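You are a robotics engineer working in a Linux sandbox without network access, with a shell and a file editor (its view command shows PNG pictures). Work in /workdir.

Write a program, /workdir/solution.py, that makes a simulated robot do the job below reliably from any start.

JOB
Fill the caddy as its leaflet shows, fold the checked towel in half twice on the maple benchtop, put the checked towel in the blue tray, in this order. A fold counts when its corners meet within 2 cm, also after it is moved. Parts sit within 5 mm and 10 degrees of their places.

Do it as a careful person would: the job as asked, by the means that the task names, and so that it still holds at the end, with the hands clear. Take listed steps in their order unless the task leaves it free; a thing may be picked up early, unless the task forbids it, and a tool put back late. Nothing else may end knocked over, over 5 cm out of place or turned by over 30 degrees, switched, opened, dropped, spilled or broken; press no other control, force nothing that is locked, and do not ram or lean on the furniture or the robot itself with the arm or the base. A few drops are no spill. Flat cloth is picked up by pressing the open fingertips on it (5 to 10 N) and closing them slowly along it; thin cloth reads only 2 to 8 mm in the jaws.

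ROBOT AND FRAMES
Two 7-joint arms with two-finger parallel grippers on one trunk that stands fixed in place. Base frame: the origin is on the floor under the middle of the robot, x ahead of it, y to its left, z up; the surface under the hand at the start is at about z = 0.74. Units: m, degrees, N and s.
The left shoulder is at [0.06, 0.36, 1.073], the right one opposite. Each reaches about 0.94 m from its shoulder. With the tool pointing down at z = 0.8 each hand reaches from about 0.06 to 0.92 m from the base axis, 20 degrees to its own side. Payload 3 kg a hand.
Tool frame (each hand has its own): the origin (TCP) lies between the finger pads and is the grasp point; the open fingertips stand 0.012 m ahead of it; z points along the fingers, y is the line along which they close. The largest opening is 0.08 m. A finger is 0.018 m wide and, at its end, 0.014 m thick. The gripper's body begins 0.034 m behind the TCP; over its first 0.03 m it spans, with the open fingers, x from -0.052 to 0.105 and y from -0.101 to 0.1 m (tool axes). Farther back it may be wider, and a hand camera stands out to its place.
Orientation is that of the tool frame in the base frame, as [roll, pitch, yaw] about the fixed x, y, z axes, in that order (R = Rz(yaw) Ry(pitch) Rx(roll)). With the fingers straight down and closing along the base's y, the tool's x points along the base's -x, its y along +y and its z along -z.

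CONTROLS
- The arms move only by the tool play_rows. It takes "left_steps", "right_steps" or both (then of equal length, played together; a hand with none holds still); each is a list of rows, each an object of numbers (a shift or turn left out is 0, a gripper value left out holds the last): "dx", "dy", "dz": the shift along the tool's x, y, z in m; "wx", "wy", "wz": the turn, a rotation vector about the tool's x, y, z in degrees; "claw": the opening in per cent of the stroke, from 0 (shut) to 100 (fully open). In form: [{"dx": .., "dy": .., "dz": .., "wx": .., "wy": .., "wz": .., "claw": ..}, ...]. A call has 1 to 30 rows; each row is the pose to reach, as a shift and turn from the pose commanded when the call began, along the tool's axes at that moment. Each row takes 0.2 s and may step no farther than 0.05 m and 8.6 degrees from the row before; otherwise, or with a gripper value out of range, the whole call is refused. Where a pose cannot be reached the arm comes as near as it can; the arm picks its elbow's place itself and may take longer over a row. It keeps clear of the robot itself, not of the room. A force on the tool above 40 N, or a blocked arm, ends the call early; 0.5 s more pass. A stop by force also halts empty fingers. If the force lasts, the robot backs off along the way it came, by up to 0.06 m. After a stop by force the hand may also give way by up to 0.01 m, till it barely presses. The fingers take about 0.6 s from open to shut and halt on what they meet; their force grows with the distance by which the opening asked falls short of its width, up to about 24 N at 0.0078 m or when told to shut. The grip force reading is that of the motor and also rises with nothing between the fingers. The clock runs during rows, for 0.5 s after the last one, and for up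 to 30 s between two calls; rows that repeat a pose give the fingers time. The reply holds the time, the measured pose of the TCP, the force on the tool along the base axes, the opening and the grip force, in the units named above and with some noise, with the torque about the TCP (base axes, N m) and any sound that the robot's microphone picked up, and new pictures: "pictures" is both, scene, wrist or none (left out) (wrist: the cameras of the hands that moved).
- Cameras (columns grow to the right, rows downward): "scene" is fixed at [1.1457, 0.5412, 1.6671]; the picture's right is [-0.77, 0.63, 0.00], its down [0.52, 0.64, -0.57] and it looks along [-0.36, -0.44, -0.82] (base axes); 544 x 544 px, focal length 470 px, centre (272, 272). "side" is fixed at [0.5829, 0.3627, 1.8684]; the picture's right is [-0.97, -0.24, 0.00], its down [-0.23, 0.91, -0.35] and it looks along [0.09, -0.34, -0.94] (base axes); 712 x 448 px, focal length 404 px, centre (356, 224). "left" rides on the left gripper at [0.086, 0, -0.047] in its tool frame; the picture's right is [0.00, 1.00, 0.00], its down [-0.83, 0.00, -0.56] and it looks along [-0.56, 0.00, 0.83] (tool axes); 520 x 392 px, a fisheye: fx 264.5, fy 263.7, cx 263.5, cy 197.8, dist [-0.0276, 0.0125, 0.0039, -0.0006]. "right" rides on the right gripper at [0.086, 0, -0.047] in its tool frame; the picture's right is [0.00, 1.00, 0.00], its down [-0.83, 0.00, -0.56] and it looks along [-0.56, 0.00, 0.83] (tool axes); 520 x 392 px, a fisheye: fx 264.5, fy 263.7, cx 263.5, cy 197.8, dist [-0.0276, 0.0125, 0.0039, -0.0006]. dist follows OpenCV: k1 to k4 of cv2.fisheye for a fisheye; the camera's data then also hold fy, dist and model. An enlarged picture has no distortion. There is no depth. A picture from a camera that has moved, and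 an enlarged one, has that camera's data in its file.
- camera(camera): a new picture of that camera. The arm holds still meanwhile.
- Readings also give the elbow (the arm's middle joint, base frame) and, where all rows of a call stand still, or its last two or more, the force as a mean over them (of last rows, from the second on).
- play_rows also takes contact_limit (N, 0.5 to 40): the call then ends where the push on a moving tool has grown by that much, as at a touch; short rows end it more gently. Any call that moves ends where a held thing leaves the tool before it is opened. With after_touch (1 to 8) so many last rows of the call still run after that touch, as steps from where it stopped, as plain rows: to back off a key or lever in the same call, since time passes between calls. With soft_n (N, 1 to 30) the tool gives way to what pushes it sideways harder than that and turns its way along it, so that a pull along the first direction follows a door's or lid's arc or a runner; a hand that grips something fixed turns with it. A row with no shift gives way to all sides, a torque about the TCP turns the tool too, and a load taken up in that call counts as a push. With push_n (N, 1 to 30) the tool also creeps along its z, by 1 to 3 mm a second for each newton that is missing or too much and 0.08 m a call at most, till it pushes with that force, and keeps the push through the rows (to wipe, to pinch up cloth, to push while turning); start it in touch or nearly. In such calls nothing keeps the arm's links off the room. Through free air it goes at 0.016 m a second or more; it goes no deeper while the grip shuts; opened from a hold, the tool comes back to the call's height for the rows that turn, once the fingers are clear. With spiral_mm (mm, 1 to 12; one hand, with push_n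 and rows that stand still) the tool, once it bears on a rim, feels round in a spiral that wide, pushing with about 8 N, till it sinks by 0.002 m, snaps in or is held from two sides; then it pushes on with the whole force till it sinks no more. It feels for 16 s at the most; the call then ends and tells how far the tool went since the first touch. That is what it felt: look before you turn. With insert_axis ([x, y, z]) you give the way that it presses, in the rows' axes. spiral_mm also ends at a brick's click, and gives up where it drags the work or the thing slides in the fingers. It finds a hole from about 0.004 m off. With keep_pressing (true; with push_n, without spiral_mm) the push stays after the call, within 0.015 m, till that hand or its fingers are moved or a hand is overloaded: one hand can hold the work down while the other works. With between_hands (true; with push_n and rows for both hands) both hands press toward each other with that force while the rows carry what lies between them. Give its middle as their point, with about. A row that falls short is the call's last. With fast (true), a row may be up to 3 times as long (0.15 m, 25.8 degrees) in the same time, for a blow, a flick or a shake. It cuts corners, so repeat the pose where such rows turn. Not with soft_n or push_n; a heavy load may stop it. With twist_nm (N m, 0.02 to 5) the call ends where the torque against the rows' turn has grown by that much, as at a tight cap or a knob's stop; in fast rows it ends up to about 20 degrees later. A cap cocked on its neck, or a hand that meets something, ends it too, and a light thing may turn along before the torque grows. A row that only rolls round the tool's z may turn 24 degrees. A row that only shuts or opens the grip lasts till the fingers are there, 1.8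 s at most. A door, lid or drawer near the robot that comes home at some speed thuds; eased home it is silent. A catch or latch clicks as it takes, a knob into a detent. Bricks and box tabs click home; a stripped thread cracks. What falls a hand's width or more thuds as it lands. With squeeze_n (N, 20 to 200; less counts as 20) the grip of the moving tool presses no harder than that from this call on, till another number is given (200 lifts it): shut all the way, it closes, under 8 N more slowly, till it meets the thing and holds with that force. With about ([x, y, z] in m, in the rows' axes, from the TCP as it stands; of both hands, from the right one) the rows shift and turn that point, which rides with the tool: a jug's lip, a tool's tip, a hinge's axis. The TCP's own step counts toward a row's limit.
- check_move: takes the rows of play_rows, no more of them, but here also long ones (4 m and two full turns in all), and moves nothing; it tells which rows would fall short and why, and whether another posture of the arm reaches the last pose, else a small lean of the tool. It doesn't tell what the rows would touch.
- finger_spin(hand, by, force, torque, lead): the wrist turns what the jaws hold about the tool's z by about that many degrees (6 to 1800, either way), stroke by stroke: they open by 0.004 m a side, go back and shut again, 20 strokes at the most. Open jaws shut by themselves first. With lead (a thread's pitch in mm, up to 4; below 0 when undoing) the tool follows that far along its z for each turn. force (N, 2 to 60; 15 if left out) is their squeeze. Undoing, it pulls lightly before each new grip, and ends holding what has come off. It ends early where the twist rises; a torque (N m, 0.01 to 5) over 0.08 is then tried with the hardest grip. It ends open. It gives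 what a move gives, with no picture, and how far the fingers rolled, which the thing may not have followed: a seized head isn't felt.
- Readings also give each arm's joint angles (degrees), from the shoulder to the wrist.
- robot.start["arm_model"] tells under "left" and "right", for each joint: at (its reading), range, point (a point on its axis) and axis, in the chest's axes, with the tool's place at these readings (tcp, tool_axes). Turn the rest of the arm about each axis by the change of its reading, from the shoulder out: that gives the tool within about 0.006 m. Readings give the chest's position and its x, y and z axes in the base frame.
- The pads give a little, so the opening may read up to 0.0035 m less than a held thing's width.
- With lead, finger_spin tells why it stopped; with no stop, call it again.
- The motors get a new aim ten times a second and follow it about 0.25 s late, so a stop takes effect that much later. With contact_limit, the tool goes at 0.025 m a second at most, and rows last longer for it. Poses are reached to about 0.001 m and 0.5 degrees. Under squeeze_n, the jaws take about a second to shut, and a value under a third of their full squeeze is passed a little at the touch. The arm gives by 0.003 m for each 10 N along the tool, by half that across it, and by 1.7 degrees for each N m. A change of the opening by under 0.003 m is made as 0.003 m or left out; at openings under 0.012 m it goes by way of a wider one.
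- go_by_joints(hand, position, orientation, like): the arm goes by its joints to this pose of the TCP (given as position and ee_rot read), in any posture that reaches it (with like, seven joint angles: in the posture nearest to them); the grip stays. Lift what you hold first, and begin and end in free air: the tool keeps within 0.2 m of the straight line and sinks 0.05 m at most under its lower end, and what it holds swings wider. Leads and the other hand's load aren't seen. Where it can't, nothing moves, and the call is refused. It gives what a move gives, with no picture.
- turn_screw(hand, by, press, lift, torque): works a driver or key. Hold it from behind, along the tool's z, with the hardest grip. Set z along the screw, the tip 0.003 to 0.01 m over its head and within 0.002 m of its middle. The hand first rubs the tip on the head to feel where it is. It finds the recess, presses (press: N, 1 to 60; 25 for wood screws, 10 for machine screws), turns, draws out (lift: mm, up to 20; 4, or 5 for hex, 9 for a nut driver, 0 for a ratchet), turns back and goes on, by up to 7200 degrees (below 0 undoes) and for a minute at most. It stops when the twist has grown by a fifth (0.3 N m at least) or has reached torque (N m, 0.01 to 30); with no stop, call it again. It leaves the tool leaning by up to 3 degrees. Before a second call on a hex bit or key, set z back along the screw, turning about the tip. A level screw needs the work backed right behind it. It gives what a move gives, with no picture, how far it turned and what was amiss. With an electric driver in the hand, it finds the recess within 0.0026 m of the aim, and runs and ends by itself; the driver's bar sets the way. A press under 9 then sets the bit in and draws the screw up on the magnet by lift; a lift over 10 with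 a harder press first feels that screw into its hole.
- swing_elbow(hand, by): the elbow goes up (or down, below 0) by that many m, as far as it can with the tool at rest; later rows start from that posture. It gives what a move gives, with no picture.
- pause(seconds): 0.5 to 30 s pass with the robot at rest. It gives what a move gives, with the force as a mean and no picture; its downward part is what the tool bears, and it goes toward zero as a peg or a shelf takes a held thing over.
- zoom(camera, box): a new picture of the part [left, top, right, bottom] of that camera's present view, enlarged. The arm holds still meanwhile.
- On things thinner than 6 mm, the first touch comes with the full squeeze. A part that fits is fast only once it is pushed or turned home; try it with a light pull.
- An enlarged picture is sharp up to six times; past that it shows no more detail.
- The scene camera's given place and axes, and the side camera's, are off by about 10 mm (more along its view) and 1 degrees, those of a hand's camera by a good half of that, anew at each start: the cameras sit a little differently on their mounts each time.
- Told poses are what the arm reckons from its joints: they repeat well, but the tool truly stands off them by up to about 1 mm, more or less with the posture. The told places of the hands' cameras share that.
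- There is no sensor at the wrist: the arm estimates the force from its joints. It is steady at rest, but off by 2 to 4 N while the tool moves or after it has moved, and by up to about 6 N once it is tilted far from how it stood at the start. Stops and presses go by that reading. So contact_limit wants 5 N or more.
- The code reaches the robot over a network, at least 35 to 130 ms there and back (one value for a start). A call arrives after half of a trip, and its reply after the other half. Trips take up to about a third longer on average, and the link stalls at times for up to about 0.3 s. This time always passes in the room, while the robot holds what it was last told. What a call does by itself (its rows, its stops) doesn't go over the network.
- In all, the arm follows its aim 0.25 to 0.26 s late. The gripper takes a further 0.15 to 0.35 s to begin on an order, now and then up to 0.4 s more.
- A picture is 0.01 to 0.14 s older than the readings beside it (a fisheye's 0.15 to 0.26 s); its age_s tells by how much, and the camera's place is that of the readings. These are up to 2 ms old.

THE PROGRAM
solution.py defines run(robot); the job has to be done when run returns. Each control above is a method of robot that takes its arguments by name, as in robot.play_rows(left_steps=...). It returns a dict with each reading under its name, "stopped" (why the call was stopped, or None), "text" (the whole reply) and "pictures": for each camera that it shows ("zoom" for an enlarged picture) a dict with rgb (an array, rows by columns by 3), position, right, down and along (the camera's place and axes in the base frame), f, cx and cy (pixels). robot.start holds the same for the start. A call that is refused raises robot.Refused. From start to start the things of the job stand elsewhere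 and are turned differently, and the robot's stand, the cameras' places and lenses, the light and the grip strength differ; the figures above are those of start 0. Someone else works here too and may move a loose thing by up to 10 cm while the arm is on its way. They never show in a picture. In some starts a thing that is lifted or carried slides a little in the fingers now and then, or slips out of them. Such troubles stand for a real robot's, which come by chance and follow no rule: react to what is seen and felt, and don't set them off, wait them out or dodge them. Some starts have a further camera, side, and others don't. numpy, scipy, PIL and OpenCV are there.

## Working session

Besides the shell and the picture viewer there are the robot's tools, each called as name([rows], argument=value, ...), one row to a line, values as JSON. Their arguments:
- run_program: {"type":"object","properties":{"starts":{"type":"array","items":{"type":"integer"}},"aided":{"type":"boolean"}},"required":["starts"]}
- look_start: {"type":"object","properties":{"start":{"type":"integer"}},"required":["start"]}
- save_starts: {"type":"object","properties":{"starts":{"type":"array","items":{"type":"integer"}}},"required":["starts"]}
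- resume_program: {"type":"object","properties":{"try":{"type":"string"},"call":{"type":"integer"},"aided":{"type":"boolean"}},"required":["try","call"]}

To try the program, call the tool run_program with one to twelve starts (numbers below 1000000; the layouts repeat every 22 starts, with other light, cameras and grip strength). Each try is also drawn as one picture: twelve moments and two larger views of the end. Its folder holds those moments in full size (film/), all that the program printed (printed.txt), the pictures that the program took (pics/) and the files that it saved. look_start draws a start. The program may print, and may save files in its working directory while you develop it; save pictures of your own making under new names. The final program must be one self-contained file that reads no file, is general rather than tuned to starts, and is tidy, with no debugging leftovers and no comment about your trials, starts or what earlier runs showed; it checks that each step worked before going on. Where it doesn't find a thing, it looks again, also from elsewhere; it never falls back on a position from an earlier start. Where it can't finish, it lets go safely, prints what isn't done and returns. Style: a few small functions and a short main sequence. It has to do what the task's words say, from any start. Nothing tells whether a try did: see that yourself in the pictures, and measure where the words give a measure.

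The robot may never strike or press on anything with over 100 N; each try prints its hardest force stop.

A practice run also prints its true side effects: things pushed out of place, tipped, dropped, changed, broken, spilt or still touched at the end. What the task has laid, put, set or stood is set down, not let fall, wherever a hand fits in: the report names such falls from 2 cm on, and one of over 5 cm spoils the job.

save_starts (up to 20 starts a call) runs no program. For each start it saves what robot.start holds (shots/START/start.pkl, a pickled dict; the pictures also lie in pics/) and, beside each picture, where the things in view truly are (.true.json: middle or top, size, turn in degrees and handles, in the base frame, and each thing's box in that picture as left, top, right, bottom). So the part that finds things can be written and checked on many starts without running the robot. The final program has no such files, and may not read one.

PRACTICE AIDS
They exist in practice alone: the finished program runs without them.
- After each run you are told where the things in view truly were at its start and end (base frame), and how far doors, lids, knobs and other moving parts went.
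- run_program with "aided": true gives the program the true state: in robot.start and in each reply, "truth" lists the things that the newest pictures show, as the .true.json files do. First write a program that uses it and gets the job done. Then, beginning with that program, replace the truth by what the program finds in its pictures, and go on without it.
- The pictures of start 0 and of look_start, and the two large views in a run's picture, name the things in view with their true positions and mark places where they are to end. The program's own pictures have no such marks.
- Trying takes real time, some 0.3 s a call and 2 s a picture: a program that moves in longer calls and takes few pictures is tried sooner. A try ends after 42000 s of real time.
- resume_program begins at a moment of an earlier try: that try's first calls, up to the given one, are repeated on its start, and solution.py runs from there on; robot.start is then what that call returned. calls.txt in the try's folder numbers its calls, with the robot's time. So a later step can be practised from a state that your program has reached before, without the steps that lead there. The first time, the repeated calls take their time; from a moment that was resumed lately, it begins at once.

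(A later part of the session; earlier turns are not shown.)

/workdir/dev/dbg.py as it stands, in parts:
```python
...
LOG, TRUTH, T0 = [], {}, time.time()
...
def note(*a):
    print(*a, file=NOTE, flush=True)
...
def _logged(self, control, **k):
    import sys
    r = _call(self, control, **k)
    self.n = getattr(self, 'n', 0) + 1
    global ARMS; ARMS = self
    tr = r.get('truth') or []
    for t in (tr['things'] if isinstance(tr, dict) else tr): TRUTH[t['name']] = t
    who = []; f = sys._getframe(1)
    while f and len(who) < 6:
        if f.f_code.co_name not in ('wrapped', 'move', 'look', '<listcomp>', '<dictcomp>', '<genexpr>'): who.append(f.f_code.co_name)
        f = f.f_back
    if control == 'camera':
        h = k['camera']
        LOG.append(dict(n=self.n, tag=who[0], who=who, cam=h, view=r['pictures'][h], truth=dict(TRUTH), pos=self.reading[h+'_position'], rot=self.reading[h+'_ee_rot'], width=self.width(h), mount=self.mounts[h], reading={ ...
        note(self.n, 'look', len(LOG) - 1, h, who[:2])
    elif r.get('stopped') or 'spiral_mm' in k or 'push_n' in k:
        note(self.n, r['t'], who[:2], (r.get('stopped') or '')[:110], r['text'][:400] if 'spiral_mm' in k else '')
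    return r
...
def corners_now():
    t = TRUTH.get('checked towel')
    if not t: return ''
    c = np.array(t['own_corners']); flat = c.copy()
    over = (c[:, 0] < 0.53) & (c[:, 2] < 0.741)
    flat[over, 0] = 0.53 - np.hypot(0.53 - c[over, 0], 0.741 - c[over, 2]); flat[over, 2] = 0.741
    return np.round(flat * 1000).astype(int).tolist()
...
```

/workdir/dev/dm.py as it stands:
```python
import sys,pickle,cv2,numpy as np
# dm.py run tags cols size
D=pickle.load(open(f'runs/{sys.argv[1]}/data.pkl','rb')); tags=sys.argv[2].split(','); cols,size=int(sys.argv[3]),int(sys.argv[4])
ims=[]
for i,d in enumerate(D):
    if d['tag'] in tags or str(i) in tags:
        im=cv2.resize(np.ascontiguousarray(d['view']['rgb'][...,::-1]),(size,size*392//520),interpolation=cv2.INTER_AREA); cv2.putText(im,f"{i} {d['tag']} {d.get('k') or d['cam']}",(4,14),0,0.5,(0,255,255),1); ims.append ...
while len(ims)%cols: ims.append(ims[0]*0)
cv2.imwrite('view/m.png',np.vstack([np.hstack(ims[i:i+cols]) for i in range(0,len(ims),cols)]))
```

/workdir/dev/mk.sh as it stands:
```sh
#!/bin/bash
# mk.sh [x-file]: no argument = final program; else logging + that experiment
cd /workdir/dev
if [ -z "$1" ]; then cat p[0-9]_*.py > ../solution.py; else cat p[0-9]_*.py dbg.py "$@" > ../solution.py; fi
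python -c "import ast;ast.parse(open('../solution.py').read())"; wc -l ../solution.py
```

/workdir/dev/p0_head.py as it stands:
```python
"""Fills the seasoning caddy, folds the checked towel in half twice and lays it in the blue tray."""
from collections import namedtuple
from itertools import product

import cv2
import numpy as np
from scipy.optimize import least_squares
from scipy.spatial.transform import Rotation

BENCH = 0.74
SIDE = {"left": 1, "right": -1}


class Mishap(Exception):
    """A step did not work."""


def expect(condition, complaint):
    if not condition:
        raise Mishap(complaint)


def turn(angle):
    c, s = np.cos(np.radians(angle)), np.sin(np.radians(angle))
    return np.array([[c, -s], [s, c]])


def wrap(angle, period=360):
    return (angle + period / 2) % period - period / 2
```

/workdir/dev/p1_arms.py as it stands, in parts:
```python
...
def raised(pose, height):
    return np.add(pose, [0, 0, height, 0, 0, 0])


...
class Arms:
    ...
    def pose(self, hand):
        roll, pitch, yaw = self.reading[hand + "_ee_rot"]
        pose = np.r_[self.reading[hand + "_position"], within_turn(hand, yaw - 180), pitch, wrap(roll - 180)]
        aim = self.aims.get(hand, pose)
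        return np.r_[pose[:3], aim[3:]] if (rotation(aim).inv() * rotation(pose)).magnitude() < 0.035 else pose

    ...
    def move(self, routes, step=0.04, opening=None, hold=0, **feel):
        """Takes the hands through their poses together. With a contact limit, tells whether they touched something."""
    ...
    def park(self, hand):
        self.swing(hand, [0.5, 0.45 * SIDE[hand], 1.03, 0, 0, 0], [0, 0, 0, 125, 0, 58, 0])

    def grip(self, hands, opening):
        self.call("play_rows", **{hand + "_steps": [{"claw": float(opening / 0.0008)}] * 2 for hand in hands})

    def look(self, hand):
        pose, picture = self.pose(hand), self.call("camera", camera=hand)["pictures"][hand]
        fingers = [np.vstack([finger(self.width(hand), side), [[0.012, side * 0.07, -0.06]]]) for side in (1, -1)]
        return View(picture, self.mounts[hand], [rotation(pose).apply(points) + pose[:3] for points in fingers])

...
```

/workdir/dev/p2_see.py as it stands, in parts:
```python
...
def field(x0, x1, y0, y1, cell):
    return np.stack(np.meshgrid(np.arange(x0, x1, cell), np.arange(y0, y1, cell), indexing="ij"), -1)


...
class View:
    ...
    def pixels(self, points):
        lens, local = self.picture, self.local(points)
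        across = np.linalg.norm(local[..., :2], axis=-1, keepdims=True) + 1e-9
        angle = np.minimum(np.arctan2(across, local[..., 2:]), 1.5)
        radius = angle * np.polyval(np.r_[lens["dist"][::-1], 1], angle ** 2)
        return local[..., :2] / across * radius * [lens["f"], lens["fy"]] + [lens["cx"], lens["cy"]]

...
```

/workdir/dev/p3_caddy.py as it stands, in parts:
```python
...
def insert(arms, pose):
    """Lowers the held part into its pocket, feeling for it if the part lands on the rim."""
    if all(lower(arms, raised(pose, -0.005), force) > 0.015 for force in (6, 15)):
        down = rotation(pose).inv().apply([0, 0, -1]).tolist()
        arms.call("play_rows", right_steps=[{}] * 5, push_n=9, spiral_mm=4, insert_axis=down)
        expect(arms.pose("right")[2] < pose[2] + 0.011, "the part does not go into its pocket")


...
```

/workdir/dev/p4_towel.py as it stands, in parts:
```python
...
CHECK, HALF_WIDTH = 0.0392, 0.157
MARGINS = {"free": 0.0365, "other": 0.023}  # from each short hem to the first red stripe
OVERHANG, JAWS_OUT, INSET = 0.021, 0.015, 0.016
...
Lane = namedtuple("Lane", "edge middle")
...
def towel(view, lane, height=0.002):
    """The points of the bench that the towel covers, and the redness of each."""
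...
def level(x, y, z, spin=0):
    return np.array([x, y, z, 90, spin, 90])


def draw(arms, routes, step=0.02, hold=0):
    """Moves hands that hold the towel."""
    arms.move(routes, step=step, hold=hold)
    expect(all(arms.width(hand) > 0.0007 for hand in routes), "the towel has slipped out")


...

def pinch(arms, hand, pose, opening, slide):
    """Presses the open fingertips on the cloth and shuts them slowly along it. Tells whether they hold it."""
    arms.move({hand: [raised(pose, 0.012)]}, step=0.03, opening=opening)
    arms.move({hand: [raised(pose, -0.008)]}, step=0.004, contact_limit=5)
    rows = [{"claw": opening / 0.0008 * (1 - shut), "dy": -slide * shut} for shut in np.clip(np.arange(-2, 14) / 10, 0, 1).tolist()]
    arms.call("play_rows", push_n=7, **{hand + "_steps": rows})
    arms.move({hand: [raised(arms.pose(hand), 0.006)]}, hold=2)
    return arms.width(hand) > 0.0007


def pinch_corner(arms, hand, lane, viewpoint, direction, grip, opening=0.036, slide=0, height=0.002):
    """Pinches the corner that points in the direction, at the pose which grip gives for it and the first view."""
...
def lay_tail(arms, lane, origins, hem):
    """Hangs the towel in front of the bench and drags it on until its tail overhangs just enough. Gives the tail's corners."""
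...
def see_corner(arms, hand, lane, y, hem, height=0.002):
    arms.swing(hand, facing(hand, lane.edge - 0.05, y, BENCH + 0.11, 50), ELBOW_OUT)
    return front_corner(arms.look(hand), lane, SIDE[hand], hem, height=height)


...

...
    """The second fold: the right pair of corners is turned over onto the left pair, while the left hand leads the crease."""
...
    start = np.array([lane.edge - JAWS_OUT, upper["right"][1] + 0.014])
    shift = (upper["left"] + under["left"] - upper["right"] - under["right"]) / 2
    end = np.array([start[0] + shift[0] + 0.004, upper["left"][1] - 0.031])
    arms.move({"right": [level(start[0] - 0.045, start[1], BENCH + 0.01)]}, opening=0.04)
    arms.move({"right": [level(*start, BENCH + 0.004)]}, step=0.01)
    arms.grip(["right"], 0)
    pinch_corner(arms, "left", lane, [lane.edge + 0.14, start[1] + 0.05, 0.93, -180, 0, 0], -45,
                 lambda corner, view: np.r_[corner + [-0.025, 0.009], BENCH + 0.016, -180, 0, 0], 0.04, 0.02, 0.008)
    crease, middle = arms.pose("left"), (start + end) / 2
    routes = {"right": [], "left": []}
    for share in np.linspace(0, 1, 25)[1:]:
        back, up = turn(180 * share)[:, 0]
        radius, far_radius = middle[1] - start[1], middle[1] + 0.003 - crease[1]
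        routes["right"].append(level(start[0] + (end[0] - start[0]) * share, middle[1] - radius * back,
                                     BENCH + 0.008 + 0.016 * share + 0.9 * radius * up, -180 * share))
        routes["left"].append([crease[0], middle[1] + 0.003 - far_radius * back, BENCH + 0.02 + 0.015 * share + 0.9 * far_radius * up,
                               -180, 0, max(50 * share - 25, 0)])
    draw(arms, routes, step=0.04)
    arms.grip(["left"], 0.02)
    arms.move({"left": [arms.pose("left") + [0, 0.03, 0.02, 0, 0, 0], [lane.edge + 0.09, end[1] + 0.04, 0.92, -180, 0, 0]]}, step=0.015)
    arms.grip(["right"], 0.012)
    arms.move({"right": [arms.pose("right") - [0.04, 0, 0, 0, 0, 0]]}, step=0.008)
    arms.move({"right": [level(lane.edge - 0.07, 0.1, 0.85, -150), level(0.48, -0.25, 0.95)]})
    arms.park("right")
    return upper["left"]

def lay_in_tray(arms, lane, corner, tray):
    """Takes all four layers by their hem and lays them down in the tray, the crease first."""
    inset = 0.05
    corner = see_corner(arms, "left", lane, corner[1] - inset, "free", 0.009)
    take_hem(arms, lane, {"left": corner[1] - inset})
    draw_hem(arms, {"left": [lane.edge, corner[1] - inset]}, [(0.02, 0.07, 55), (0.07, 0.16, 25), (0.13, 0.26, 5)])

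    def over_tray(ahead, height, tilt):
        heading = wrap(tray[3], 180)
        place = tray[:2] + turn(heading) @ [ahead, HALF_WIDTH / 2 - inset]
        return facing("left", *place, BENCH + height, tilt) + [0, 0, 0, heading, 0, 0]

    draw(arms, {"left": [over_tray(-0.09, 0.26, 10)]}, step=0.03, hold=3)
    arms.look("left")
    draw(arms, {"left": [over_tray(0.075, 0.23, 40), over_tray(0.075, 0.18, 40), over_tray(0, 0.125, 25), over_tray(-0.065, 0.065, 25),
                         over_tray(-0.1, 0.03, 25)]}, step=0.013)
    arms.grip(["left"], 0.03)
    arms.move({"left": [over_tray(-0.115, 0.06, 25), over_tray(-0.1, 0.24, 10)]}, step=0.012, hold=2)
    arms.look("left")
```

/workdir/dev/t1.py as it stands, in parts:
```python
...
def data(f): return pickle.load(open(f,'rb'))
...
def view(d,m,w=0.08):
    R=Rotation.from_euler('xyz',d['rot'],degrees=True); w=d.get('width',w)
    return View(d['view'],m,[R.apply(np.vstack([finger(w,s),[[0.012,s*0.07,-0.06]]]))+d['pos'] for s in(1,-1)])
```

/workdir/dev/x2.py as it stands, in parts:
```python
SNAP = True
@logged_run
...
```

```bash
cd /workdir; cut -c1-200 runs/048_start2/note.txt | grep -v 'stopped in\|look '; python dev/dm.py 048_start2 snap,pinch_corner,see_corner,lay_in_tray 6 300
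```

```text
stage 1
   front_corner [512.6 217.4] [[802, -118, 743], [509, -96, 741], [513, 220, 741], [768, 193, 742]]
   front_corner [508.9 -97.7] [[802, -118, 743], [509, -96, 741], [513, 220, 741], [768, 193, 742]]
   draw 332.0 0.0019 0.0019 3 [[705, -120, 747], [543, -96, 954], [548, 219, 950], [673, 193, 743]]
   draw 336.6 0.0019 0.0019 4 [[553, -113, 555], [613, -95, 905], [618, 219, 899], [551, 199, 548]]
   draw 342.5 0.0019 0.0019 5 [[505, -120, 741], [678, -95, 916], [680, 219, 911], [492, 193, 741]]
   front_corner [488.9 191.6] [[505, -120, 741], [678, -96, 916], [680, 219, 911], [491, 193, 741]]
   front_corner [ 501.7 -119.8] [[505, -120, 741], [678, -96, 916], [680, 219, 911], [492, 193, 741]]
   draw 348.3 0.0019 0.0019 8 [[512, -111, 741], [676, -95, 915], [701, 219, 910], [508, 204, 741]]
   front_corner [506.2 203.1] [[512, -111, 741], [676, -95, 915], [701, 219, 910], [508, 204, 741]]
   front_corner [ 508.8 -108.4] [[512, -111, 741], [676, -95, 915], [701, 219, 910], [508, 204, 741]]
   draw 351.6 0.0019 0.0019 11 [[512, -111, 741], [565, -101, 844], [556, 213, 840], [508, 204, 741]]
   draw 354.6 0.0019 0.0019 12 [[511, -110, 741], [519, -101, 768], [511, 213, 765], [508, 204, 741]]
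FOLD1 27 357.8 pairs [7, 11, 314, 314, 320, 308] top 0.757 [[511, -110, 741], [511, -104, 741], [499, 210, 741], [508, 204, 741]]
   front_corner [500.6 207. ] [[511, -110, 741], [511, -104, 741], [500, 210, 741], [508, 204, 741]]
   front_corner [ 510.2 -109.4] [[511, -110, 741], [511, -104, 741], [500, 210, 741], [508, 204, 741]]
   outermost [697. -96.] [[511, -110, 743], [510, -103, 744], [499, 210, 741], [508, 204, 741]]
   outermost [699. -96.] [[511, -110, 743], [510, -103, 744], [499, 210, 741], [508, 204, 741]]
41 382.1 ['pinch', 'pinch_corner']  
   pinch True [   0.674   -0.087    0.756 -180.       0.       0.   ] 0.0022
   draw 393.4 0.0022 0.0026 18 [[510, 193, 766], [509, 181, 765], [502, 208, 741], [510, 203, 741]]
FOLD2 52 411.7 pairs [15, 10, 16, 34, 19, 29] top 0.785 [[501, 190, 741], [500, 176, 741], [502, 209, 741], [510, 203, 741]]
   front_corner [502.6 207.4] [[501, 190, 741], [500, 176, 741], [502, 209, 741], [510, 203, 741]]
   draw 425.0 0.0048 0.0125 21 [[663, 197, 1015], [659, 175, 1012], [648, 207, 1011], [648, 201, 1003]]
   draw 428.2 0.0048 0.0125 22 [[692, 468, 1017], [691, 446, 1013], [672, 475, 1011], [674, 469, 1003]]
   draw 436.7 0.0048 0.0125 24 [[673, 466, 789], [678, 444, 785], [658, 471, 778], [658, 461, 766]]
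END pairs [23, 11, 10, 33, 9, 28] top 0.773 [[650, 463, 754], [657, 441, 751], [645, 471, 755], [647, 466, 745]]
```

View /workdir/view/m.png

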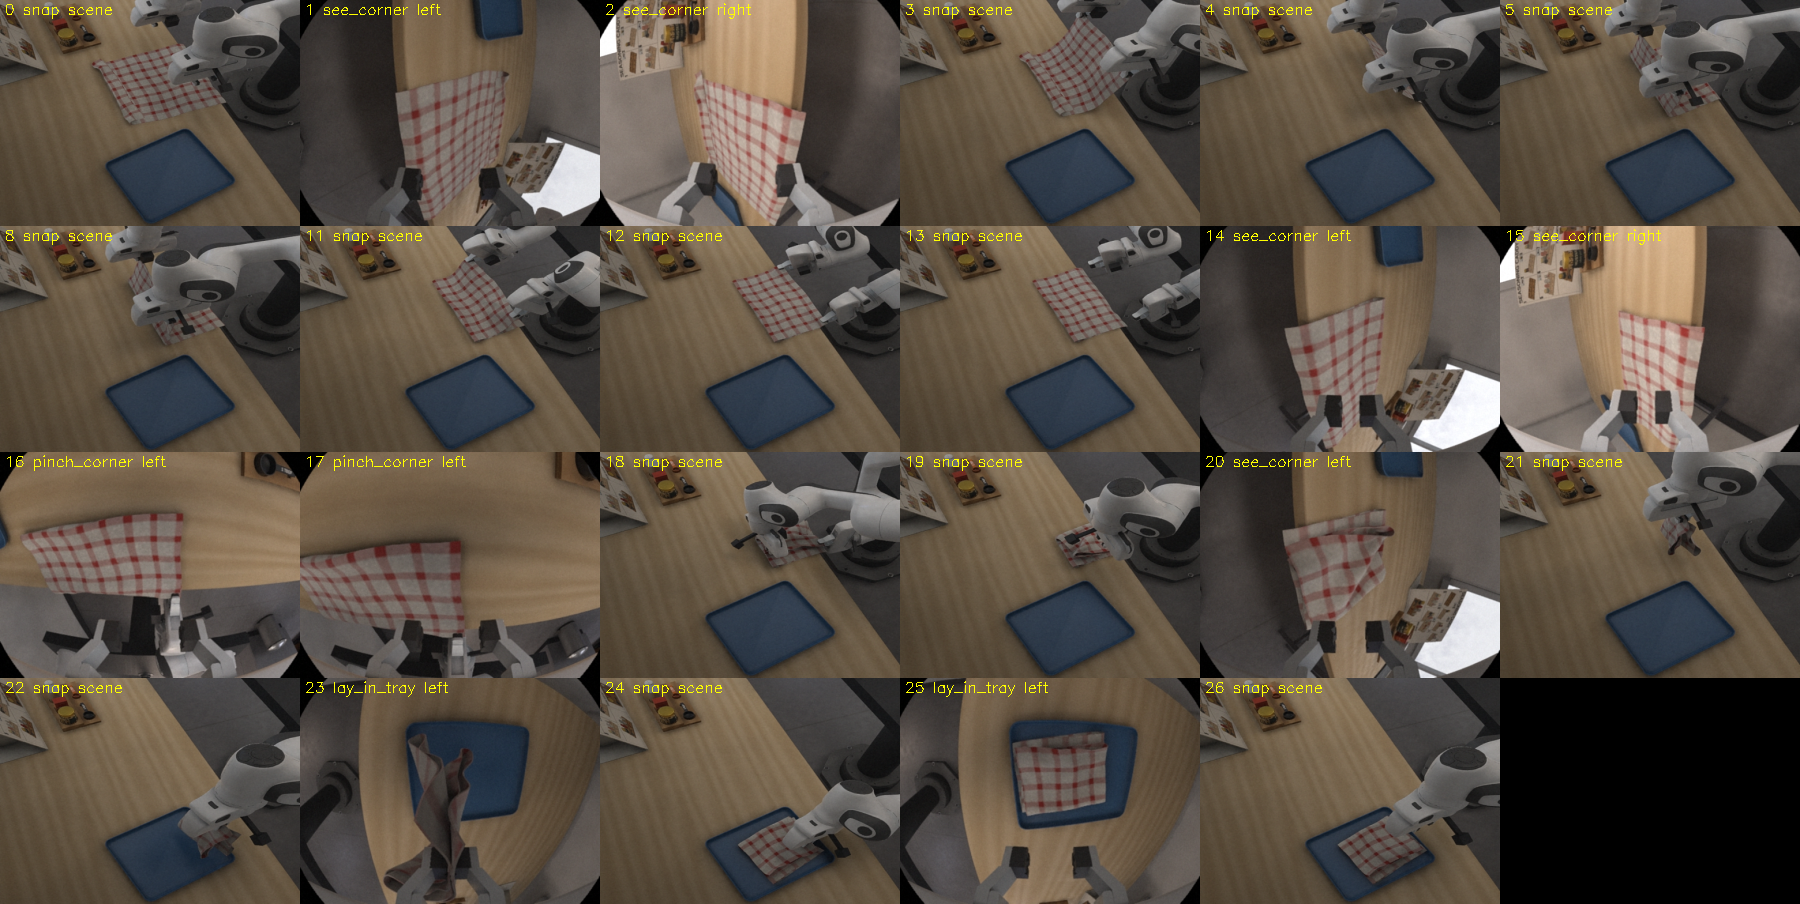

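```bash
cd /workdir; cat > dev/t11.py <<'EOF'
exec(open('/workdir/dev/t1.py').read()); exec(open('/workdir/dev/p4_towel.py').read())
D=data(f'runs/{sys.argv[1]}/data.pkl'); lane=Lane(0.529,0.047); ims=[]
area=[float(a) for a in sys.argv[3].split(',')]; z=float(sys.argv[4])
for i in map(int,sys.argv[2].split(',')):
    d=D[i]; v=view(d,d['mount']); g=field(*area,(area[1]-area[0])/440)[::-1,::-1]
    im=cv2.remap(np.ascontiguousarray(v.picture['rgb'][...,::-1]),v.pixels(np.insert(g,2,0.74+z,-1)).astype('f4'),None,cv2.INTER_CUBIC)
    im=np.clip(im*1.5,0,255).astype('u1')
    P=lambda p:(int((g[0,0,1]-p[1])/(area[1]-area[0])*440),int((g[0,0,0]-p[0])/(area[1]-area[0])*440))
    pts=towel(v,lane,z)[0]; m=np.zeros((600,1000),'u1'); ij=np.round((pts-[0.5,-0.3])*1000).astype(int); m[ij[:,0],ij[:,1]]=1
    for c in cv2.findContours(m,cv2.RETR_LIST,cv2.CHAIN_APPROX_NONE)[0]:
        for q in c[::2,0]: cv2.circle(im,P((0.5+q[1]/1000,-0.3+q[0]/1000)),0,(0,255,0))
    for x in np.arange(0.5,1.0,0.02):
        for y in np.arange(-0.3,0.6,0.02): cv2.circle(im,P((x,y)),1+int(round(x*100)%10==0 and round(y*100)%10==0)*2,(255,255,0))
    for c in d['truth']['checked towel']['own_corners']: cv2.circle(im,P(c),4,(0,255,255))
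    ims.append(im)
cv2.imwrite('view/m.png',np.hstack(ims))
EOF
python dev/t11.py 048_start2 15,16,17 0.5,0.75,-0.16,0.06 0.008; grep -n '357.8\|411.7' runs/048_start2/calls.txt
```

```text
185:185 357.8 s play_rows
210:210 411.7 s go_by_joints
```

View /workdir/view/m.png

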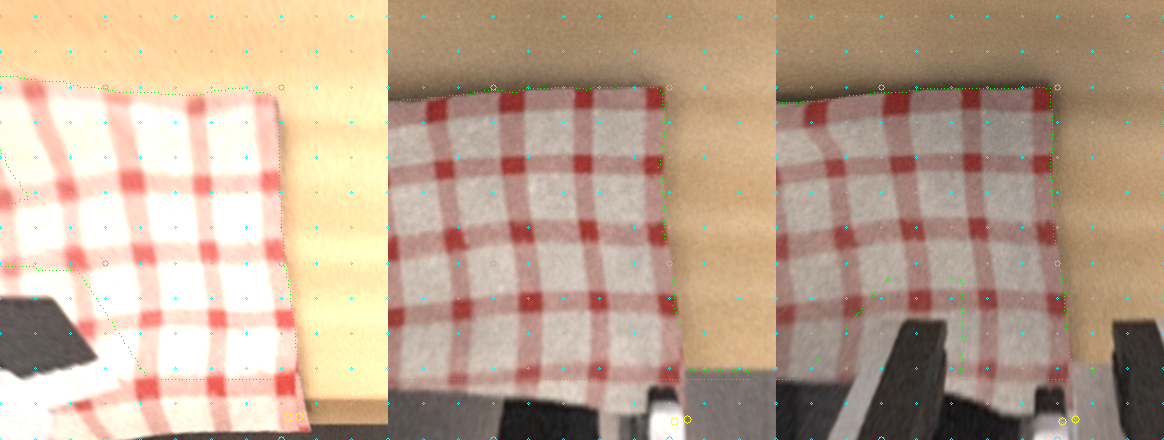

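```bash
cd /workdir; python - <<'EOF'
s=open('dev/p4_towel.py').read()
s=s.replace('"free": 0.0365','"free": 0.035')
s=s.replace("np.r_[corner + [-0.025, 0.009], BENCH + 0.016, -180, 0, 0]","np.r_[corner + [-0.012, 0.008], BENCH + 0.016, -180, 0, 5]")
s=s.replace("-180, 0, max(50 * share - 25, 0)])","-180, 0, 5 - 15 * share])")
s=s.replace("over_tray(0, 0.125, 25), over_tray(-0.065, 0.065, 25),\n                         over_tray(-0.1, 0.03, 25)]","over_tray(0.015, 0.125, 25), over_tray(-0.045, 0.065, 25),\n                         over_tray(-0.075, 0.028, 25)]")
s=s.replace("over_tray(-0.115, 0.06, 25)","over_tray(-0.095, 0.06, 25)")
open('dev/p4_towel.py','w').write(s)
EOF
dev/mk.sh known.py x2.py
```

```text
931 ../solution.py
```

resume_program(try="048_start2", call=185, aided=true)

```text
start 2: the program ran to its end; ended at 444 s after 44 calls; force stops 0; side effects: none; picture: runs/049_start2/film.png
truly, at the start (base frame, m): seasoning caddy middle [0.846, -0.319, 0.753], turned -87.0 degrees; wholegrain mustard pot middle [0.698, -0.28, 0.778], turned -85.0 degrees; cayenne tin middle [0.778, -0.135, 0.779], turned -55.0 degrees; cornstarch shaker middle [0.716, -0.409, 0.783], turned -77.0 degrees; small salt shaker middle [0.7, -0.209, 0.774], turned -97.0 degrees; tablespoon scoop middle [0.637, -0.378, 0.75], turned -100.0 degrees; teaspoon scoop middle [0.608, -0.05, 0.748], turned -96.0 degrees; checked towel middle [0.767, 0.066, 0.745], its own corners [[0.588, 0.21, 0.744], [0.809, 0.107, 0.763], [0.916, -0.11, 0.741], [0.9, 0.207, 0.741]], 65% lying open; maple benchtop top [0.93, 0.0, 0.74], turned -90.0 degrees; linen tray top [0.789, 0.417, 0.744], turned -80.0 degrees
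truly, at the end (base frame, m): seasoning caddy middle [0.846, -0.32, 0.753], turned -87.0 degrees; wholegrain mustard pot middle [0.872, -0.229, 0.784], turned -81.0 degrees; cayenne tin middle [0.876, -0.294, 0.785], turned 93.0 degrees; cornstarch shaker middle [0.879, -0.355, 0.789], turned -74.0 degrees; small salt shaker middle [0.881, -0.418, 0.78], turned -95.0 degrees; tablespoon scoop middle [0.804, -0.258, 0.756], turned -88.0 degrees; teaspoon scoop middle [0.81, -0.384, 0.754], turned -87.0 degrees; checked towel middle [0.777, 0.418, 0.749], its own corners [[0.676, 0.462, 0.759], [0.676, 0.459, 0.749], [0.662, 0.47, 0.746], [0.67, 0.465, 0.745]], 28% lying open; maple benchtop top [0.93, 0.0, 0.74], turned -90.0 degrees; linen tray top [0.789, 0.417, 0.744], turned -80.0 degrees; blue tray middle [0.789, 0.417, 0.75], turned -80.0 degrees
real 545 sim 443.6
```

```bash
cd /workdir; cut -c1-200 runs/049_start2/note.txt | grep -v 'stopped in\|look '; python dev/dm.py 049_start2 snap,pinch_corner,see_corner,lay_in_tray 5 360
```

```text
stage 2
   front_corner [499.6 206.8] [[511, -110, 741], [511, -104, 741], [500, 210, 741], [508, 204, 741]]
   front_corner [ 510.3 -109.4] [[511, -110, 741], [511, -104, 741], [500, 210, 741], [508, 204, 741]]
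   outermost [700. -95.] [[511, -110, 744], [510, -104, 744], [500, 210, 741], [508, 204, 741]]
   outermost [699. -97.] [[511, -110, 744], [510, -103, 745], [500, 210, 741], [508, 204, 741]]
15 381.9 ['pinch', 'pinch_corner']  
   pinch True [   0.687   -0.089    0.756 -180.       0.       5.   ] 0.0019
   draw 393.2 0.0019 0.0024 5 [[510, 193, 765], [509, 180, 764], [499, 210, 741], [508, 204, 741]]
FOLD2 26 411.4 pairs [10, 9, 15, 32, 22, 25] top 0.763 [[506, 190, 741], [506, 181, 743], [499, 209, 741], [507, 204, 741]]
   front_corner [507.8 208.3] [[506, 190, 741], [506, 181, 743], [499, 209, 741], [507, 204, 741]]
   draw 424.7 0.0041 0.0125 8 [[669, 196, 1012], [661, 190, 1012], [650, 207, 1017], [637, 194, 1006]]
   draw 427.9 0.0041 0.0125 9 [[697, 469, 1015], [690, 461, 1014], [674, 475, 1018], [665, 460, 1006]]
   draw 436.2 0.0043 0.0125 11 [[719, 458, 789], [703, 462, 784], [679, 471, 781], [682, 463, 768]]
END pairs [10, 9, 16, 18, 21, 9] top 0.769 [[676, 462, 759], [676, 459, 749], [662, 470, 746], [670, 465, 745]]
```

View /workdir/view/m.png

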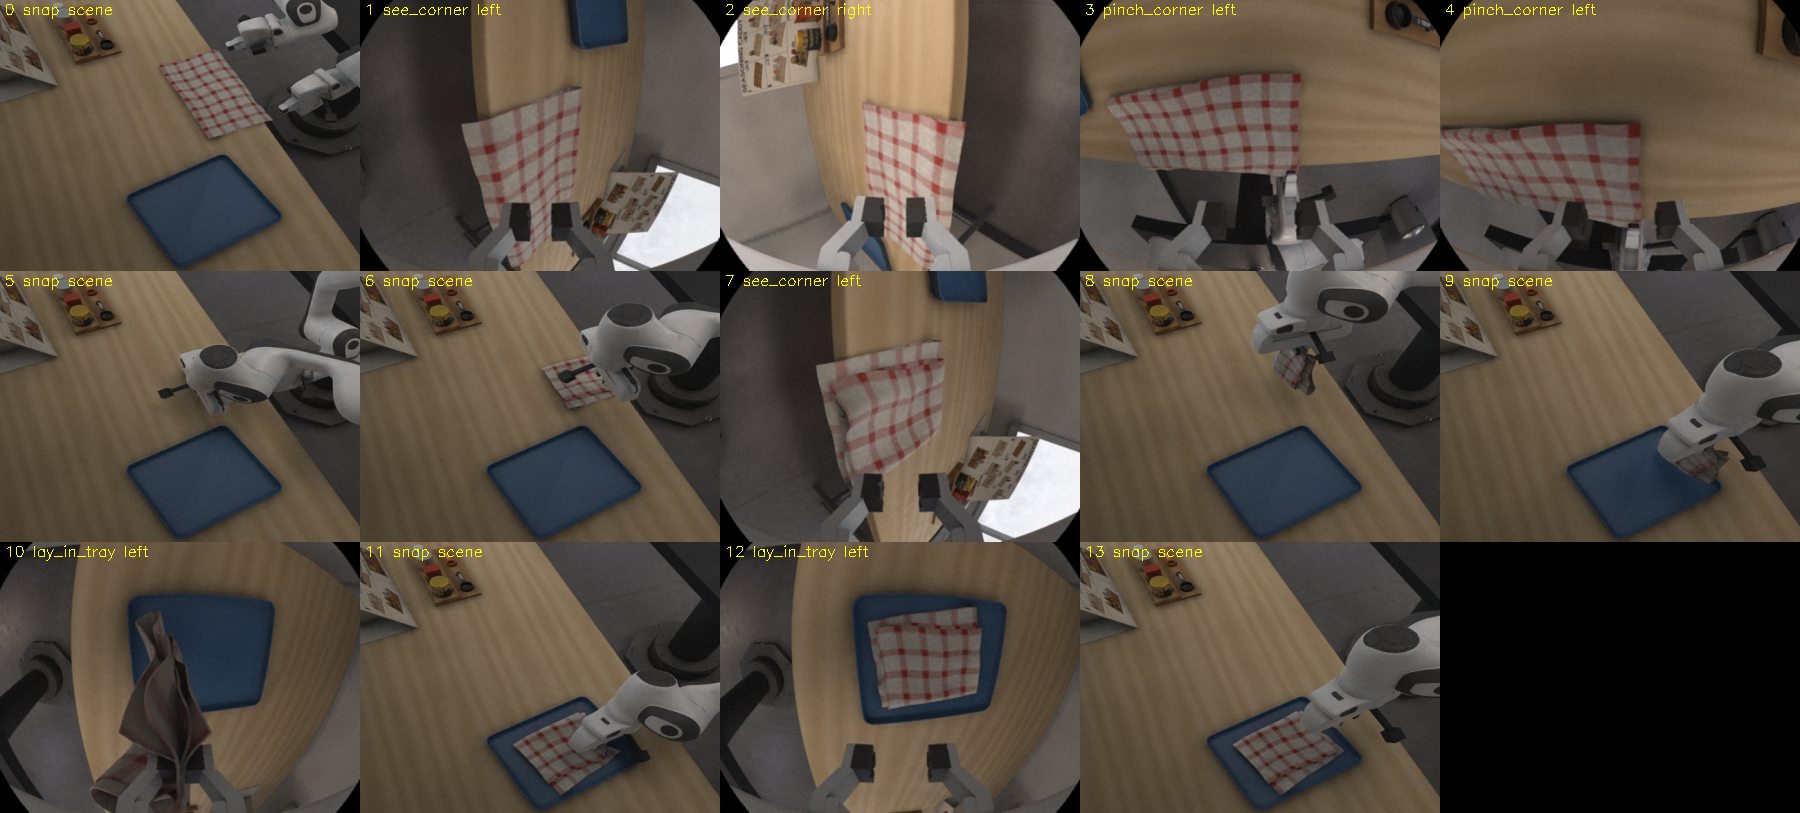

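```bash
cd /workdir
python - <<'EOF'
s=open('dev/p4_towel.py').read()
a=s.index("def fold_sideways"); b=s.index("def lay_in_tray")
s=s[:a]+'''def turn_over(start, end):
    """A hand's way over a fold. It ends with a low pull that draws the upper layer taut."""
    share = np.linspace(0, 1, 25)[1:, None]
    landing = end - [0, 0.025, 0, 0, 0, 0]
    way = start + (landing - start) * share
    radius = (landing[1] - start[1]) / 2
    way[:, 1:3] = np.c_[start[1] + radius * (1 - np.cos(np.pi * share)), way[:, 2:3] + 0.9 * radius * np.sin(np.pi * share)]
    return [*way, (landing + end) / 2, end]


def fold_sideways(arms, lane, under):
    """The second fold: the right pair of corners is turned over onto the left pair, while the left hand leads the crease."""
    upper = {hand: see_corner(arms, hand, lane, under[hand][1] - side * INSET, "other", 0.005) for hand, side in SIDE.items()}
    expect(all(np.linalg.norm(upper[hand] - under[hand]) < 0.018 for hand in SIDE), "the first fold is askew")
    left, right = ((upper[hand] + under[hand]) / 2 for hand in SIDE)
    start = level(lane.edge - JAWS_OUT, right[1] + INSET, BENCH + 0.004)
    end = level(start[0] + left[0] - right[0] + 0.004, left[1] - INSET - 0.003, BENCH + 0.022, -180)
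    arms.move({"right": [start + [-0.045, 0, 0.006, 0, 0, 0]]}, opening=0.04)
    arms.move({"right": [start]}, step=0.01)
    arms.grip(["right"], 0)
    corner = pinch_corner(arms, "left", lane, [lane.edge + 0.14, start[1] + 0.05, 0.93, -180, 0, 0], -45,
                          lambda corner, view: np.r_[corner + [-0.012, 0.008], BENCH + 0.016, -180, 0, 5], 0.04, 0.02, 0.008)
    crease = arms.pose("left")
    across = np.array([crease[0], 2 * (corner[1] + HALF_WIDTH) - crease[1], BENCH + 0.033, -180, 0, -10])
    draw(arms, {"right": turn_over(raised(start, 0.004), end), "left": turn_over(crease, across)}, step=0.04)
    arms.grip(["left"], 0.02)
    arms.move({"left": [across + [0, 0.03, 0.02, 0, 0, 0], [lane.edge + 0.09, end[1] + 0.04, 0.92, -180, 0, 0]]}, step=0.015)
    arms.look("left")
    arms.grip(["right"], 0.012)
    arms.look("left")
    arms.move({"right": [end - [0.04, 0, 0, 0, 0, 0]]}, step=0.008)
    arms.look("left")
    arms.move({"right": [level(lane.edge - 0.07, 0.1, 0.85, -150), level(0.48, -0.25, 0.95)]})
    arms.park("right")
    return left


'''+s[b:]
s=s.replace('''opening, slide):
            return
''','''opening, slide):
            return nearer
''')
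open('dev/p4_towel.py','w').write(s)
d=open('dev/dbg.py').read()
d=d.replace("note(self.n, 'look', len(LOG) - 1, h, who[:2])","note(self.n, 'look', len(LOG) - 1, h, who[:2])\n        if who[0] in ('fold_sideways', 'lay_in_tray'): note('   seen', len(LOG) - 1, corners_now())")
open('dev/dbg.py','w').write(d)
EOF
dev/mk.sh known.py x2.py
```

```text
938 ../solution.py
```

resume_program(try="048_start2", call=185, aided=true)

```text
start 2: the program ran to its end; ended at 448 s after 47 calls; force stops 0; side effects: none; picture: runs/050_start2/film.png
truly, at the start (base frame, m): seasoning caddy middle [0.846, -0.319, 0.753], turned -87.0 degrees; wholegrain mustard pot middle [0.698, -0.28, 0.778], turned -85.0 degrees; cayenne tin middle [0.778, -0.135, 0.779], turned -55.0 degrees; cornstarch shaker middle [0.716, -0.409, 0.783], turned -77.0 degrees; small salt shaker middle [0.7, -0.209, 0.774], turned -97.0 degrees; tablespoon scoop middle [0.637, -0.378, 0.75], turned -100.0 degrees; teaspoon scoop middle [0.608, -0.05, 0.748], turned -96.0 degrees; checked towel middle [0.767, 0.066, 0.745], its own corners [[0.588, 0.21, 0.744], [0.809, 0.107, 0.763], [0.916, -0.11, 0.741], [0.9, 0.207, 0.741]], 65% lying open; maple benchtop top [0.93, 0.0, 0.74], turned -90.0 degrees; linen tray top [0.789, 0.417, 0.744], turned -80.0 degrees
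truly, at the end (base frame, m): seasoning caddy middle [0.846, -0.32, 0.753], turned -87.0 degrees; wholegrain mustard pot middle [0.872, -0.229, 0.784], turned -81.0 degrees; cayenne tin middle [0.876, -0.294, 0.785], turned 93.0 degrees; cornstarch shaker middle [0.879, -0.355, 0.789], turned -74.0 degrees; small salt shaker middle [0.881, -0.418, 0.78], turned -95.0 degrees; tablespoon scoop middle [0.804, -0.258, 0.756], turned -88.0 degrees; teaspoon scoop middle [0.81, -0.384, 0.754], turned -87.0 degrees; checked towel middle [0.776, 0.428, 0.75], its own corners [[0.67, 0.473, 0.751], [0.672, 0.473, 0.748], [0.667, 0.476, 0.747], [0.679, 0.476, 0.745]], 27% lying open; maple benchtop top [0.93, 0.0, 0.74], turned -90.0 degrees; linen tray top [0.789, 0.417, 0.744], turned -80.0 degrees; blue tray middle [0.789, 0.417, 0.75], turned -80.0 degrees
real 371 sim 447.8
```

```bash
cd /workdir; cut -c1-200 runs/050_start2/note.txt | grep -v 'stopped in\|look '; python dev/dm.py 050_start2 fold_sideways,see_corner,lay_in_tray 4 400
```

```text
stage 2
   front_corner [499.3 207.2] [[511, -110, 741], [511, -104, 741], [500, 210, 741], [508, 204, 741]]
   front_corner [ 510.7 -109.3] [[511, -110, 741], [511, -104, 741], [500, 210, 741], [508, 204, 741]]
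   outermost [700. -95.] [[511, -109, 743], [510, -102, 744], [500, 210, 741], [508, 204, 741]]
   outermost [699. -96.] [[511, -109, 744], [510, -102, 744], [500, 210, 741], [508, 204, 741]]
15 383.5 ['pinch', 'pinch_corner']  
   pinch True [   0.687   -0.088    0.756 -180.       0.       5.   ] 0.0019
   draw 395.2 0.0019 0.0026 5 [[509, 205, 762], [508, 193, 761], [498, 205, 741], [507, 201, 741]]
   seen 6 [[506, 206, 762], [506, 193, 761], [498, 205, 741], [507, 201, 741]]
   seen 7 [[503, 204, 759], [504, 193, 756], [497, 205, 741], [507, 201, 741]]
   seen 8 [[501, 196, 741], [502, 187, 741], [497, 205, 741], [507, 201, 741]]
FOLD2 29 414.2 pairs [9, 10, 9, 19, 10, 16] top 0.777 [[501, 196, 741], [502, 187, 741], [497, 205, 741], [507, 201, 741]]
   front_corner [502.4 205.1] [[501, 196, 741], [502, 187, 741], [497, 205, 741], [507, 201, 741]]
   draw 428.7 0.0041 0.0125 11 [[669, 198, 1017], [657, 194, 1014], [651, 204, 1013], [641, 193, 1005]]
   draw 431.9 0.0041 0.0125 12 [[695, 474, 1021], [684, 468, 1017], [677, 476, 1016], [670, 464, 1007]]
   seen 13 [[695, 474, 1021], [684, 468, 1017], [677, 476, 1016], [670, 464, 1007]]
   draw 440.2 0.0043 0.0125 14 [[695, 475, 789], [692, 468, 783], [684, 477, 779], [689, 473, 767]]
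   seen 15 [[670, 473, 751], [672, 473, 748], [667, 476, 747], [679, 476, 745]]
END pairs [4, 12, 11, 6, 6, 8] top 0.77 [[670, 473, 751], [672, 473, 748], [667, 476, 747], [679, 476, 745]]
```

View /workdir/view/m.png

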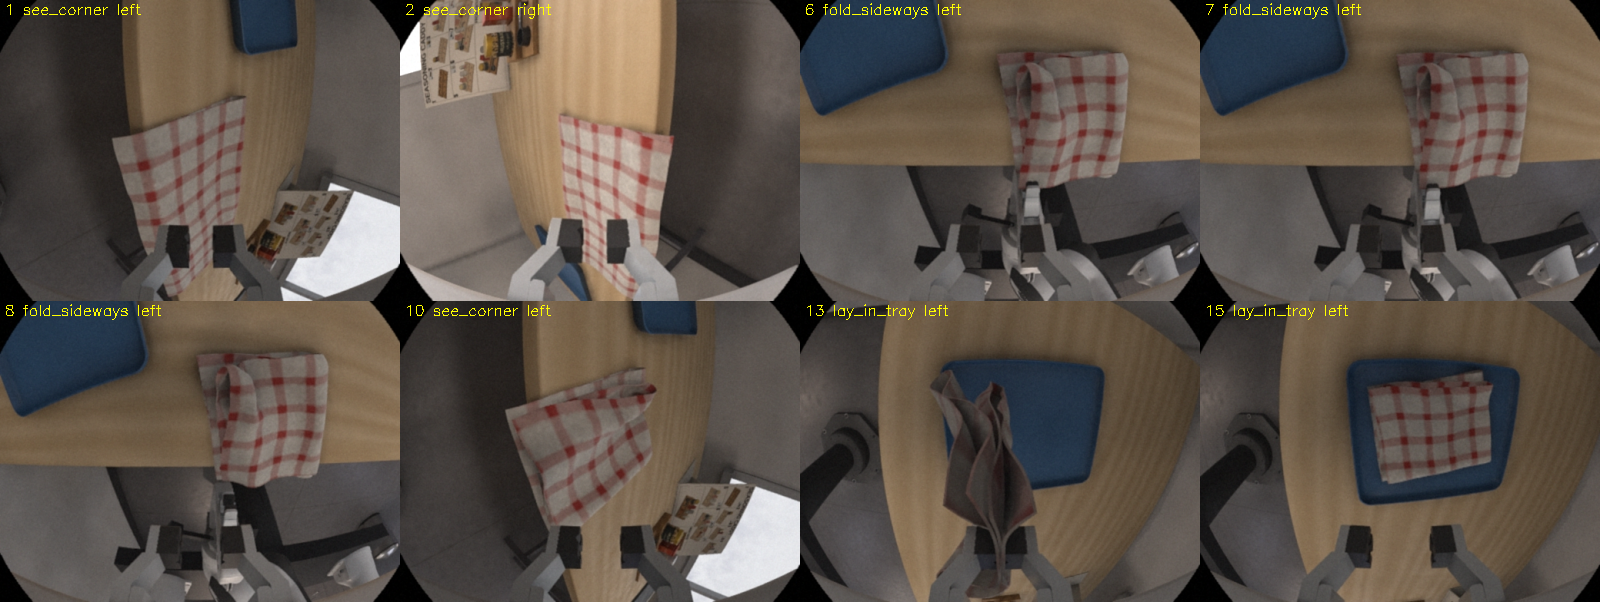

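```bash
cd /workdir; python - <<'EOF'
s=open('dev/p4_towel.py').read()
s=s.replace("corner + [-0.012, 0.008]","corner + [-0.012, 0.002]")
s=s.replace("left[1] - INSET - 0.003, BENCH","left[1] - INSET, BENCH")
s=s.replace('''    arms.grip(["left"], 0.02)
    arms.move({"left": [across + [0, 0.03, 0.02, 0, 0, 0], [lane''','''    arms.grip(["left"], 0.04)
    arms.move({"left": [across + [0, 0.01, 0.004, 0, 0, 20], across + [0, 0.055, 0.008, 0, 0, 20], [lane''')
open('dev/p4_towel.py','w').write(s)
EOF
sed -i 's/^SNAP = True/SNAP = False/' dev/x2.py; dev/mk.sh known.py x2.py; tail -qn1 runs/045_start{1,3,5,7}/calls.txt
```

```text
938 ../solution.py
120 249.3 s camera
117 239.4 s camera
130 266.1 s camera
117 251.6 s camera
```

resume_program(try="045_start1", call=120, aided=true)

```text
start 1: the program ran to its end; ended at 463 s after 98 calls; force stops 0; side effects: none; picture: runs/051_start1/film.png
truly, at the start (base frame, m): seasoning caddy middle [0.838, -0.261, 0.753], turned -85.0 degrees; wholegrain mustard pot middle [0.705, -0.28, 0.778], turned -72.0 degrees; cayenne tin middle [0.695, -0.071, 0.779], turned -66.0 degrees; cornstarch shaker middle [0.713, -0.38, 0.783], turned -80.0 degrees; small salt shaker middle [0.694, -0.204, 0.774], turned -77.0 degrees; tablespoon scoop middle [0.626, -0.34, 0.75], turned -76.0 degrees; teaspoon scoop middle [0.616, -0.163, 0.748], turned -85.0 degrees; checked towel middle [0.767, 0.066, 0.745], its own corners [[0.588, 0.21, 0.744], [0.809, 0.107, 0.763], [0.916, -0.11, 0.741], [0.9, 0.207, 0.741]], 65% lying open; maple benchtop top [0.93, 0.0, 0.74], turned -90.0 degrees; linen tray top [0.862, 0.413, 0.744], turned -119.0 degrees
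truly, at the end (base frame, m): seasoning caddy middle [0.838, -0.261, 0.753], turned -85.0 degrees; wholegrain mustard pot middle [0.86, -0.169, 0.784], turned -67.0 degrees; cayenne tin middle [0.864, -0.233, 0.785], turned 95.0 degrees; cornstarch shaker middle [0.872, -0.295, 0.789], turned -84.0 degrees; small salt shaker middle [0.877, -0.356, 0.78], turned -72.0 degrees; tablespoon scoop middle [0.794, -0.201, 0.756], turned -84.0 degrees; teaspoon scoop middle [0.805, -0.327, 0.756], turned -88.0 degrees; checked towel middle [0.865, 0.426, 0.749], its own corners [[0.812, 0.529, 0.751], [0.813, 0.523, 0.748], [0.805, 0.534, 0.746], [0.803, 0.528, 0.745]], 27% lying open; maple benchtop top [0.93, 0.0, 0.74], turned -90.0 degrees; linen tray top [0.861, 0.413, 0.744], turned -119.0 degrees; blue tray middle [0.861, 0.413, 0.75], turned -119.0 degrees
real 1012 sim 462.4
```

```bash
cd /workdir; cut -c1-200 runs/051_start1/note.txt | grep -v 'stopped in\|look \|draw\|pinch_corner'; python dev/dm.py 051_start1 fold_sideways,see_corner,lay_in_tray 5 340
```

```text
stage 0
   free_lane [0.529 0.062]
   outermost [589. 205.] [[588, 210, 744], [809, 107, 763], [916, -110, 741], [900, 207, 741]]
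   outermost [872. 202.] [[588, 210, 744], [809, 107, 763], [916, -110, 741], [900, 207, 741]]
   outermost [589. 208.] [[588, 210, 744], [809, 107, 763], [916, -110, 741], [900, 207, 741]]
   outermost [872. 202.] [[588, 210, 744], [809, 107, 763], [916, -110, 741], [900, 207, 741]]
   pinch True [ 0.63   0.17   0.753 -1.215  0.     0.   ] 0.0018
   outermost [845. 239.] [[576, 126, 752], [802, 116, 758], [919, -118, 741], [843, 242, 741]]
   outermost [846. 239.] [[576, 126, 752], [802, 116, 758], [919, -118, 741], [843, 242, 741]]
   pinch True [   0.824    0.188    0.753 -154.96     0.       0.   ] 0.0014
   front_corner [497.9 220.8] [[659, -79, 847], [497, -60, 741], [496, 221, 741], [631, 147, 838]]
   front_corner [495.2 -68.7] [[659, -78, 847], [497, -60, 741], [496, 221, 741], [630, 147, 838]]
   front_corner [502.4 220.5] [[672, -77, 848], [503, -93, 741], [498, 219, 741], [635, 146, 838]]
   front_corner [501.  -98.4] [[671, -77, 848], [503, -93, 741], [498, 219, 741], [634, 146, 838]]
   front_corner [511.2 218.3] [[675, -80, 849], [514, -96, 741], [508, 218, 741], [638, 146, 839]]
   front_corner [512.8 -97.4] [[675, -80, 850], [514, -96, 741], [508, 218, 741], [638, 146, 839]]
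SPREAD 36 332.1
   front_corner [511. 215.] [[800, -103, 741], [515, -96, 741], [508, 218, 741], [771, 147, 742]]
   front_corner [515.4 -96.7] [[800, -103, 741], [515, -96, 741], [508, 218, 741], [771, 147, 742]]
   front_corner [504.1 219.1] [[494, -95, 741], [684, -96, 909], [679, 218, 915], [502, 218, 741]]
   front_corner [493.2 -95.2] [[494, -95, 741], [684, -96, 909], [679, 218, 915], [502, 218, 741]]
   front_corner [512.4 209.5] [[510, -104, 741], [699, -96, 908], [676, 217, 916], [510, 209, 741]]
   front_corner [ 510.4 -106.1] [[510, -104, 741], [699, -96, 908], [676, 217, 916], [510, 209, 741]]
FOLD1 56 372.8 pairs [9, 9, 313, 315, 321, 307] top 0.757 [[509, -104, 741], [515, -98, 741], [507, 217, 741], [509, 209, 741]]
   front_corner [510.3 215.7] [[509, -104, 741], [515, -98, 741], [507, 217, 741], [509, 209, 741]]
   front_corner [ 513.5 -104.6] [[509, -104, 741], [515, -98, 741], [507, 217, 741], [509, 209, 741]]
   outermost [701. -94.] [[509, -104, 744], [514, -99, 744], [507, 217, 741], [509, 209, 741]]
   outermost [702. -94.] [[509, -105, 743], [514, -99, 744], [507, 217, 741], [509, 209, 741]]
   pinch True [   0.69    -0.092    0.756 -180.       0.       5.   ] 0.002
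   seen 23 [[512, 214, 762], [517, 203, 762], [504, 213, 741], [506, 206, 741]]
   seen 24 [[510, 212, 766], [516, 201, 762], [504, 213, 741], [506, 206, 741]]
   seen 25 [[502, 206, 741], [507, 200, 741], [498, 211, 741], [500, 204, 741]]
FOLD2 83 429.8 pairs [8, 9, 9, 15, 8, 11] top 0.762 [[502, 206, 741], [507, 200, 741], [498, 211, 741], [500, 204, 741]]
   front_corner [501.8 212.3] [[502, 206, 741], [507, 200, 741], [498, 211, 741], [500, 204, 741]]
   seen 28 [[823, 520, 1014], [815, 518, 1008], [804, 530, 1014], [800, 523, 1010]]
   seen 29 [[812, 529, 751], [813, 523, 748], [805, 534, 746], [803, 528, 745]]
END pairs [7, 6, 11, 14, 10, 12] top 0.768 [[812, 529, 751], [813, 523, 748], [805, 534, 746], [803, 528, 745]]
```

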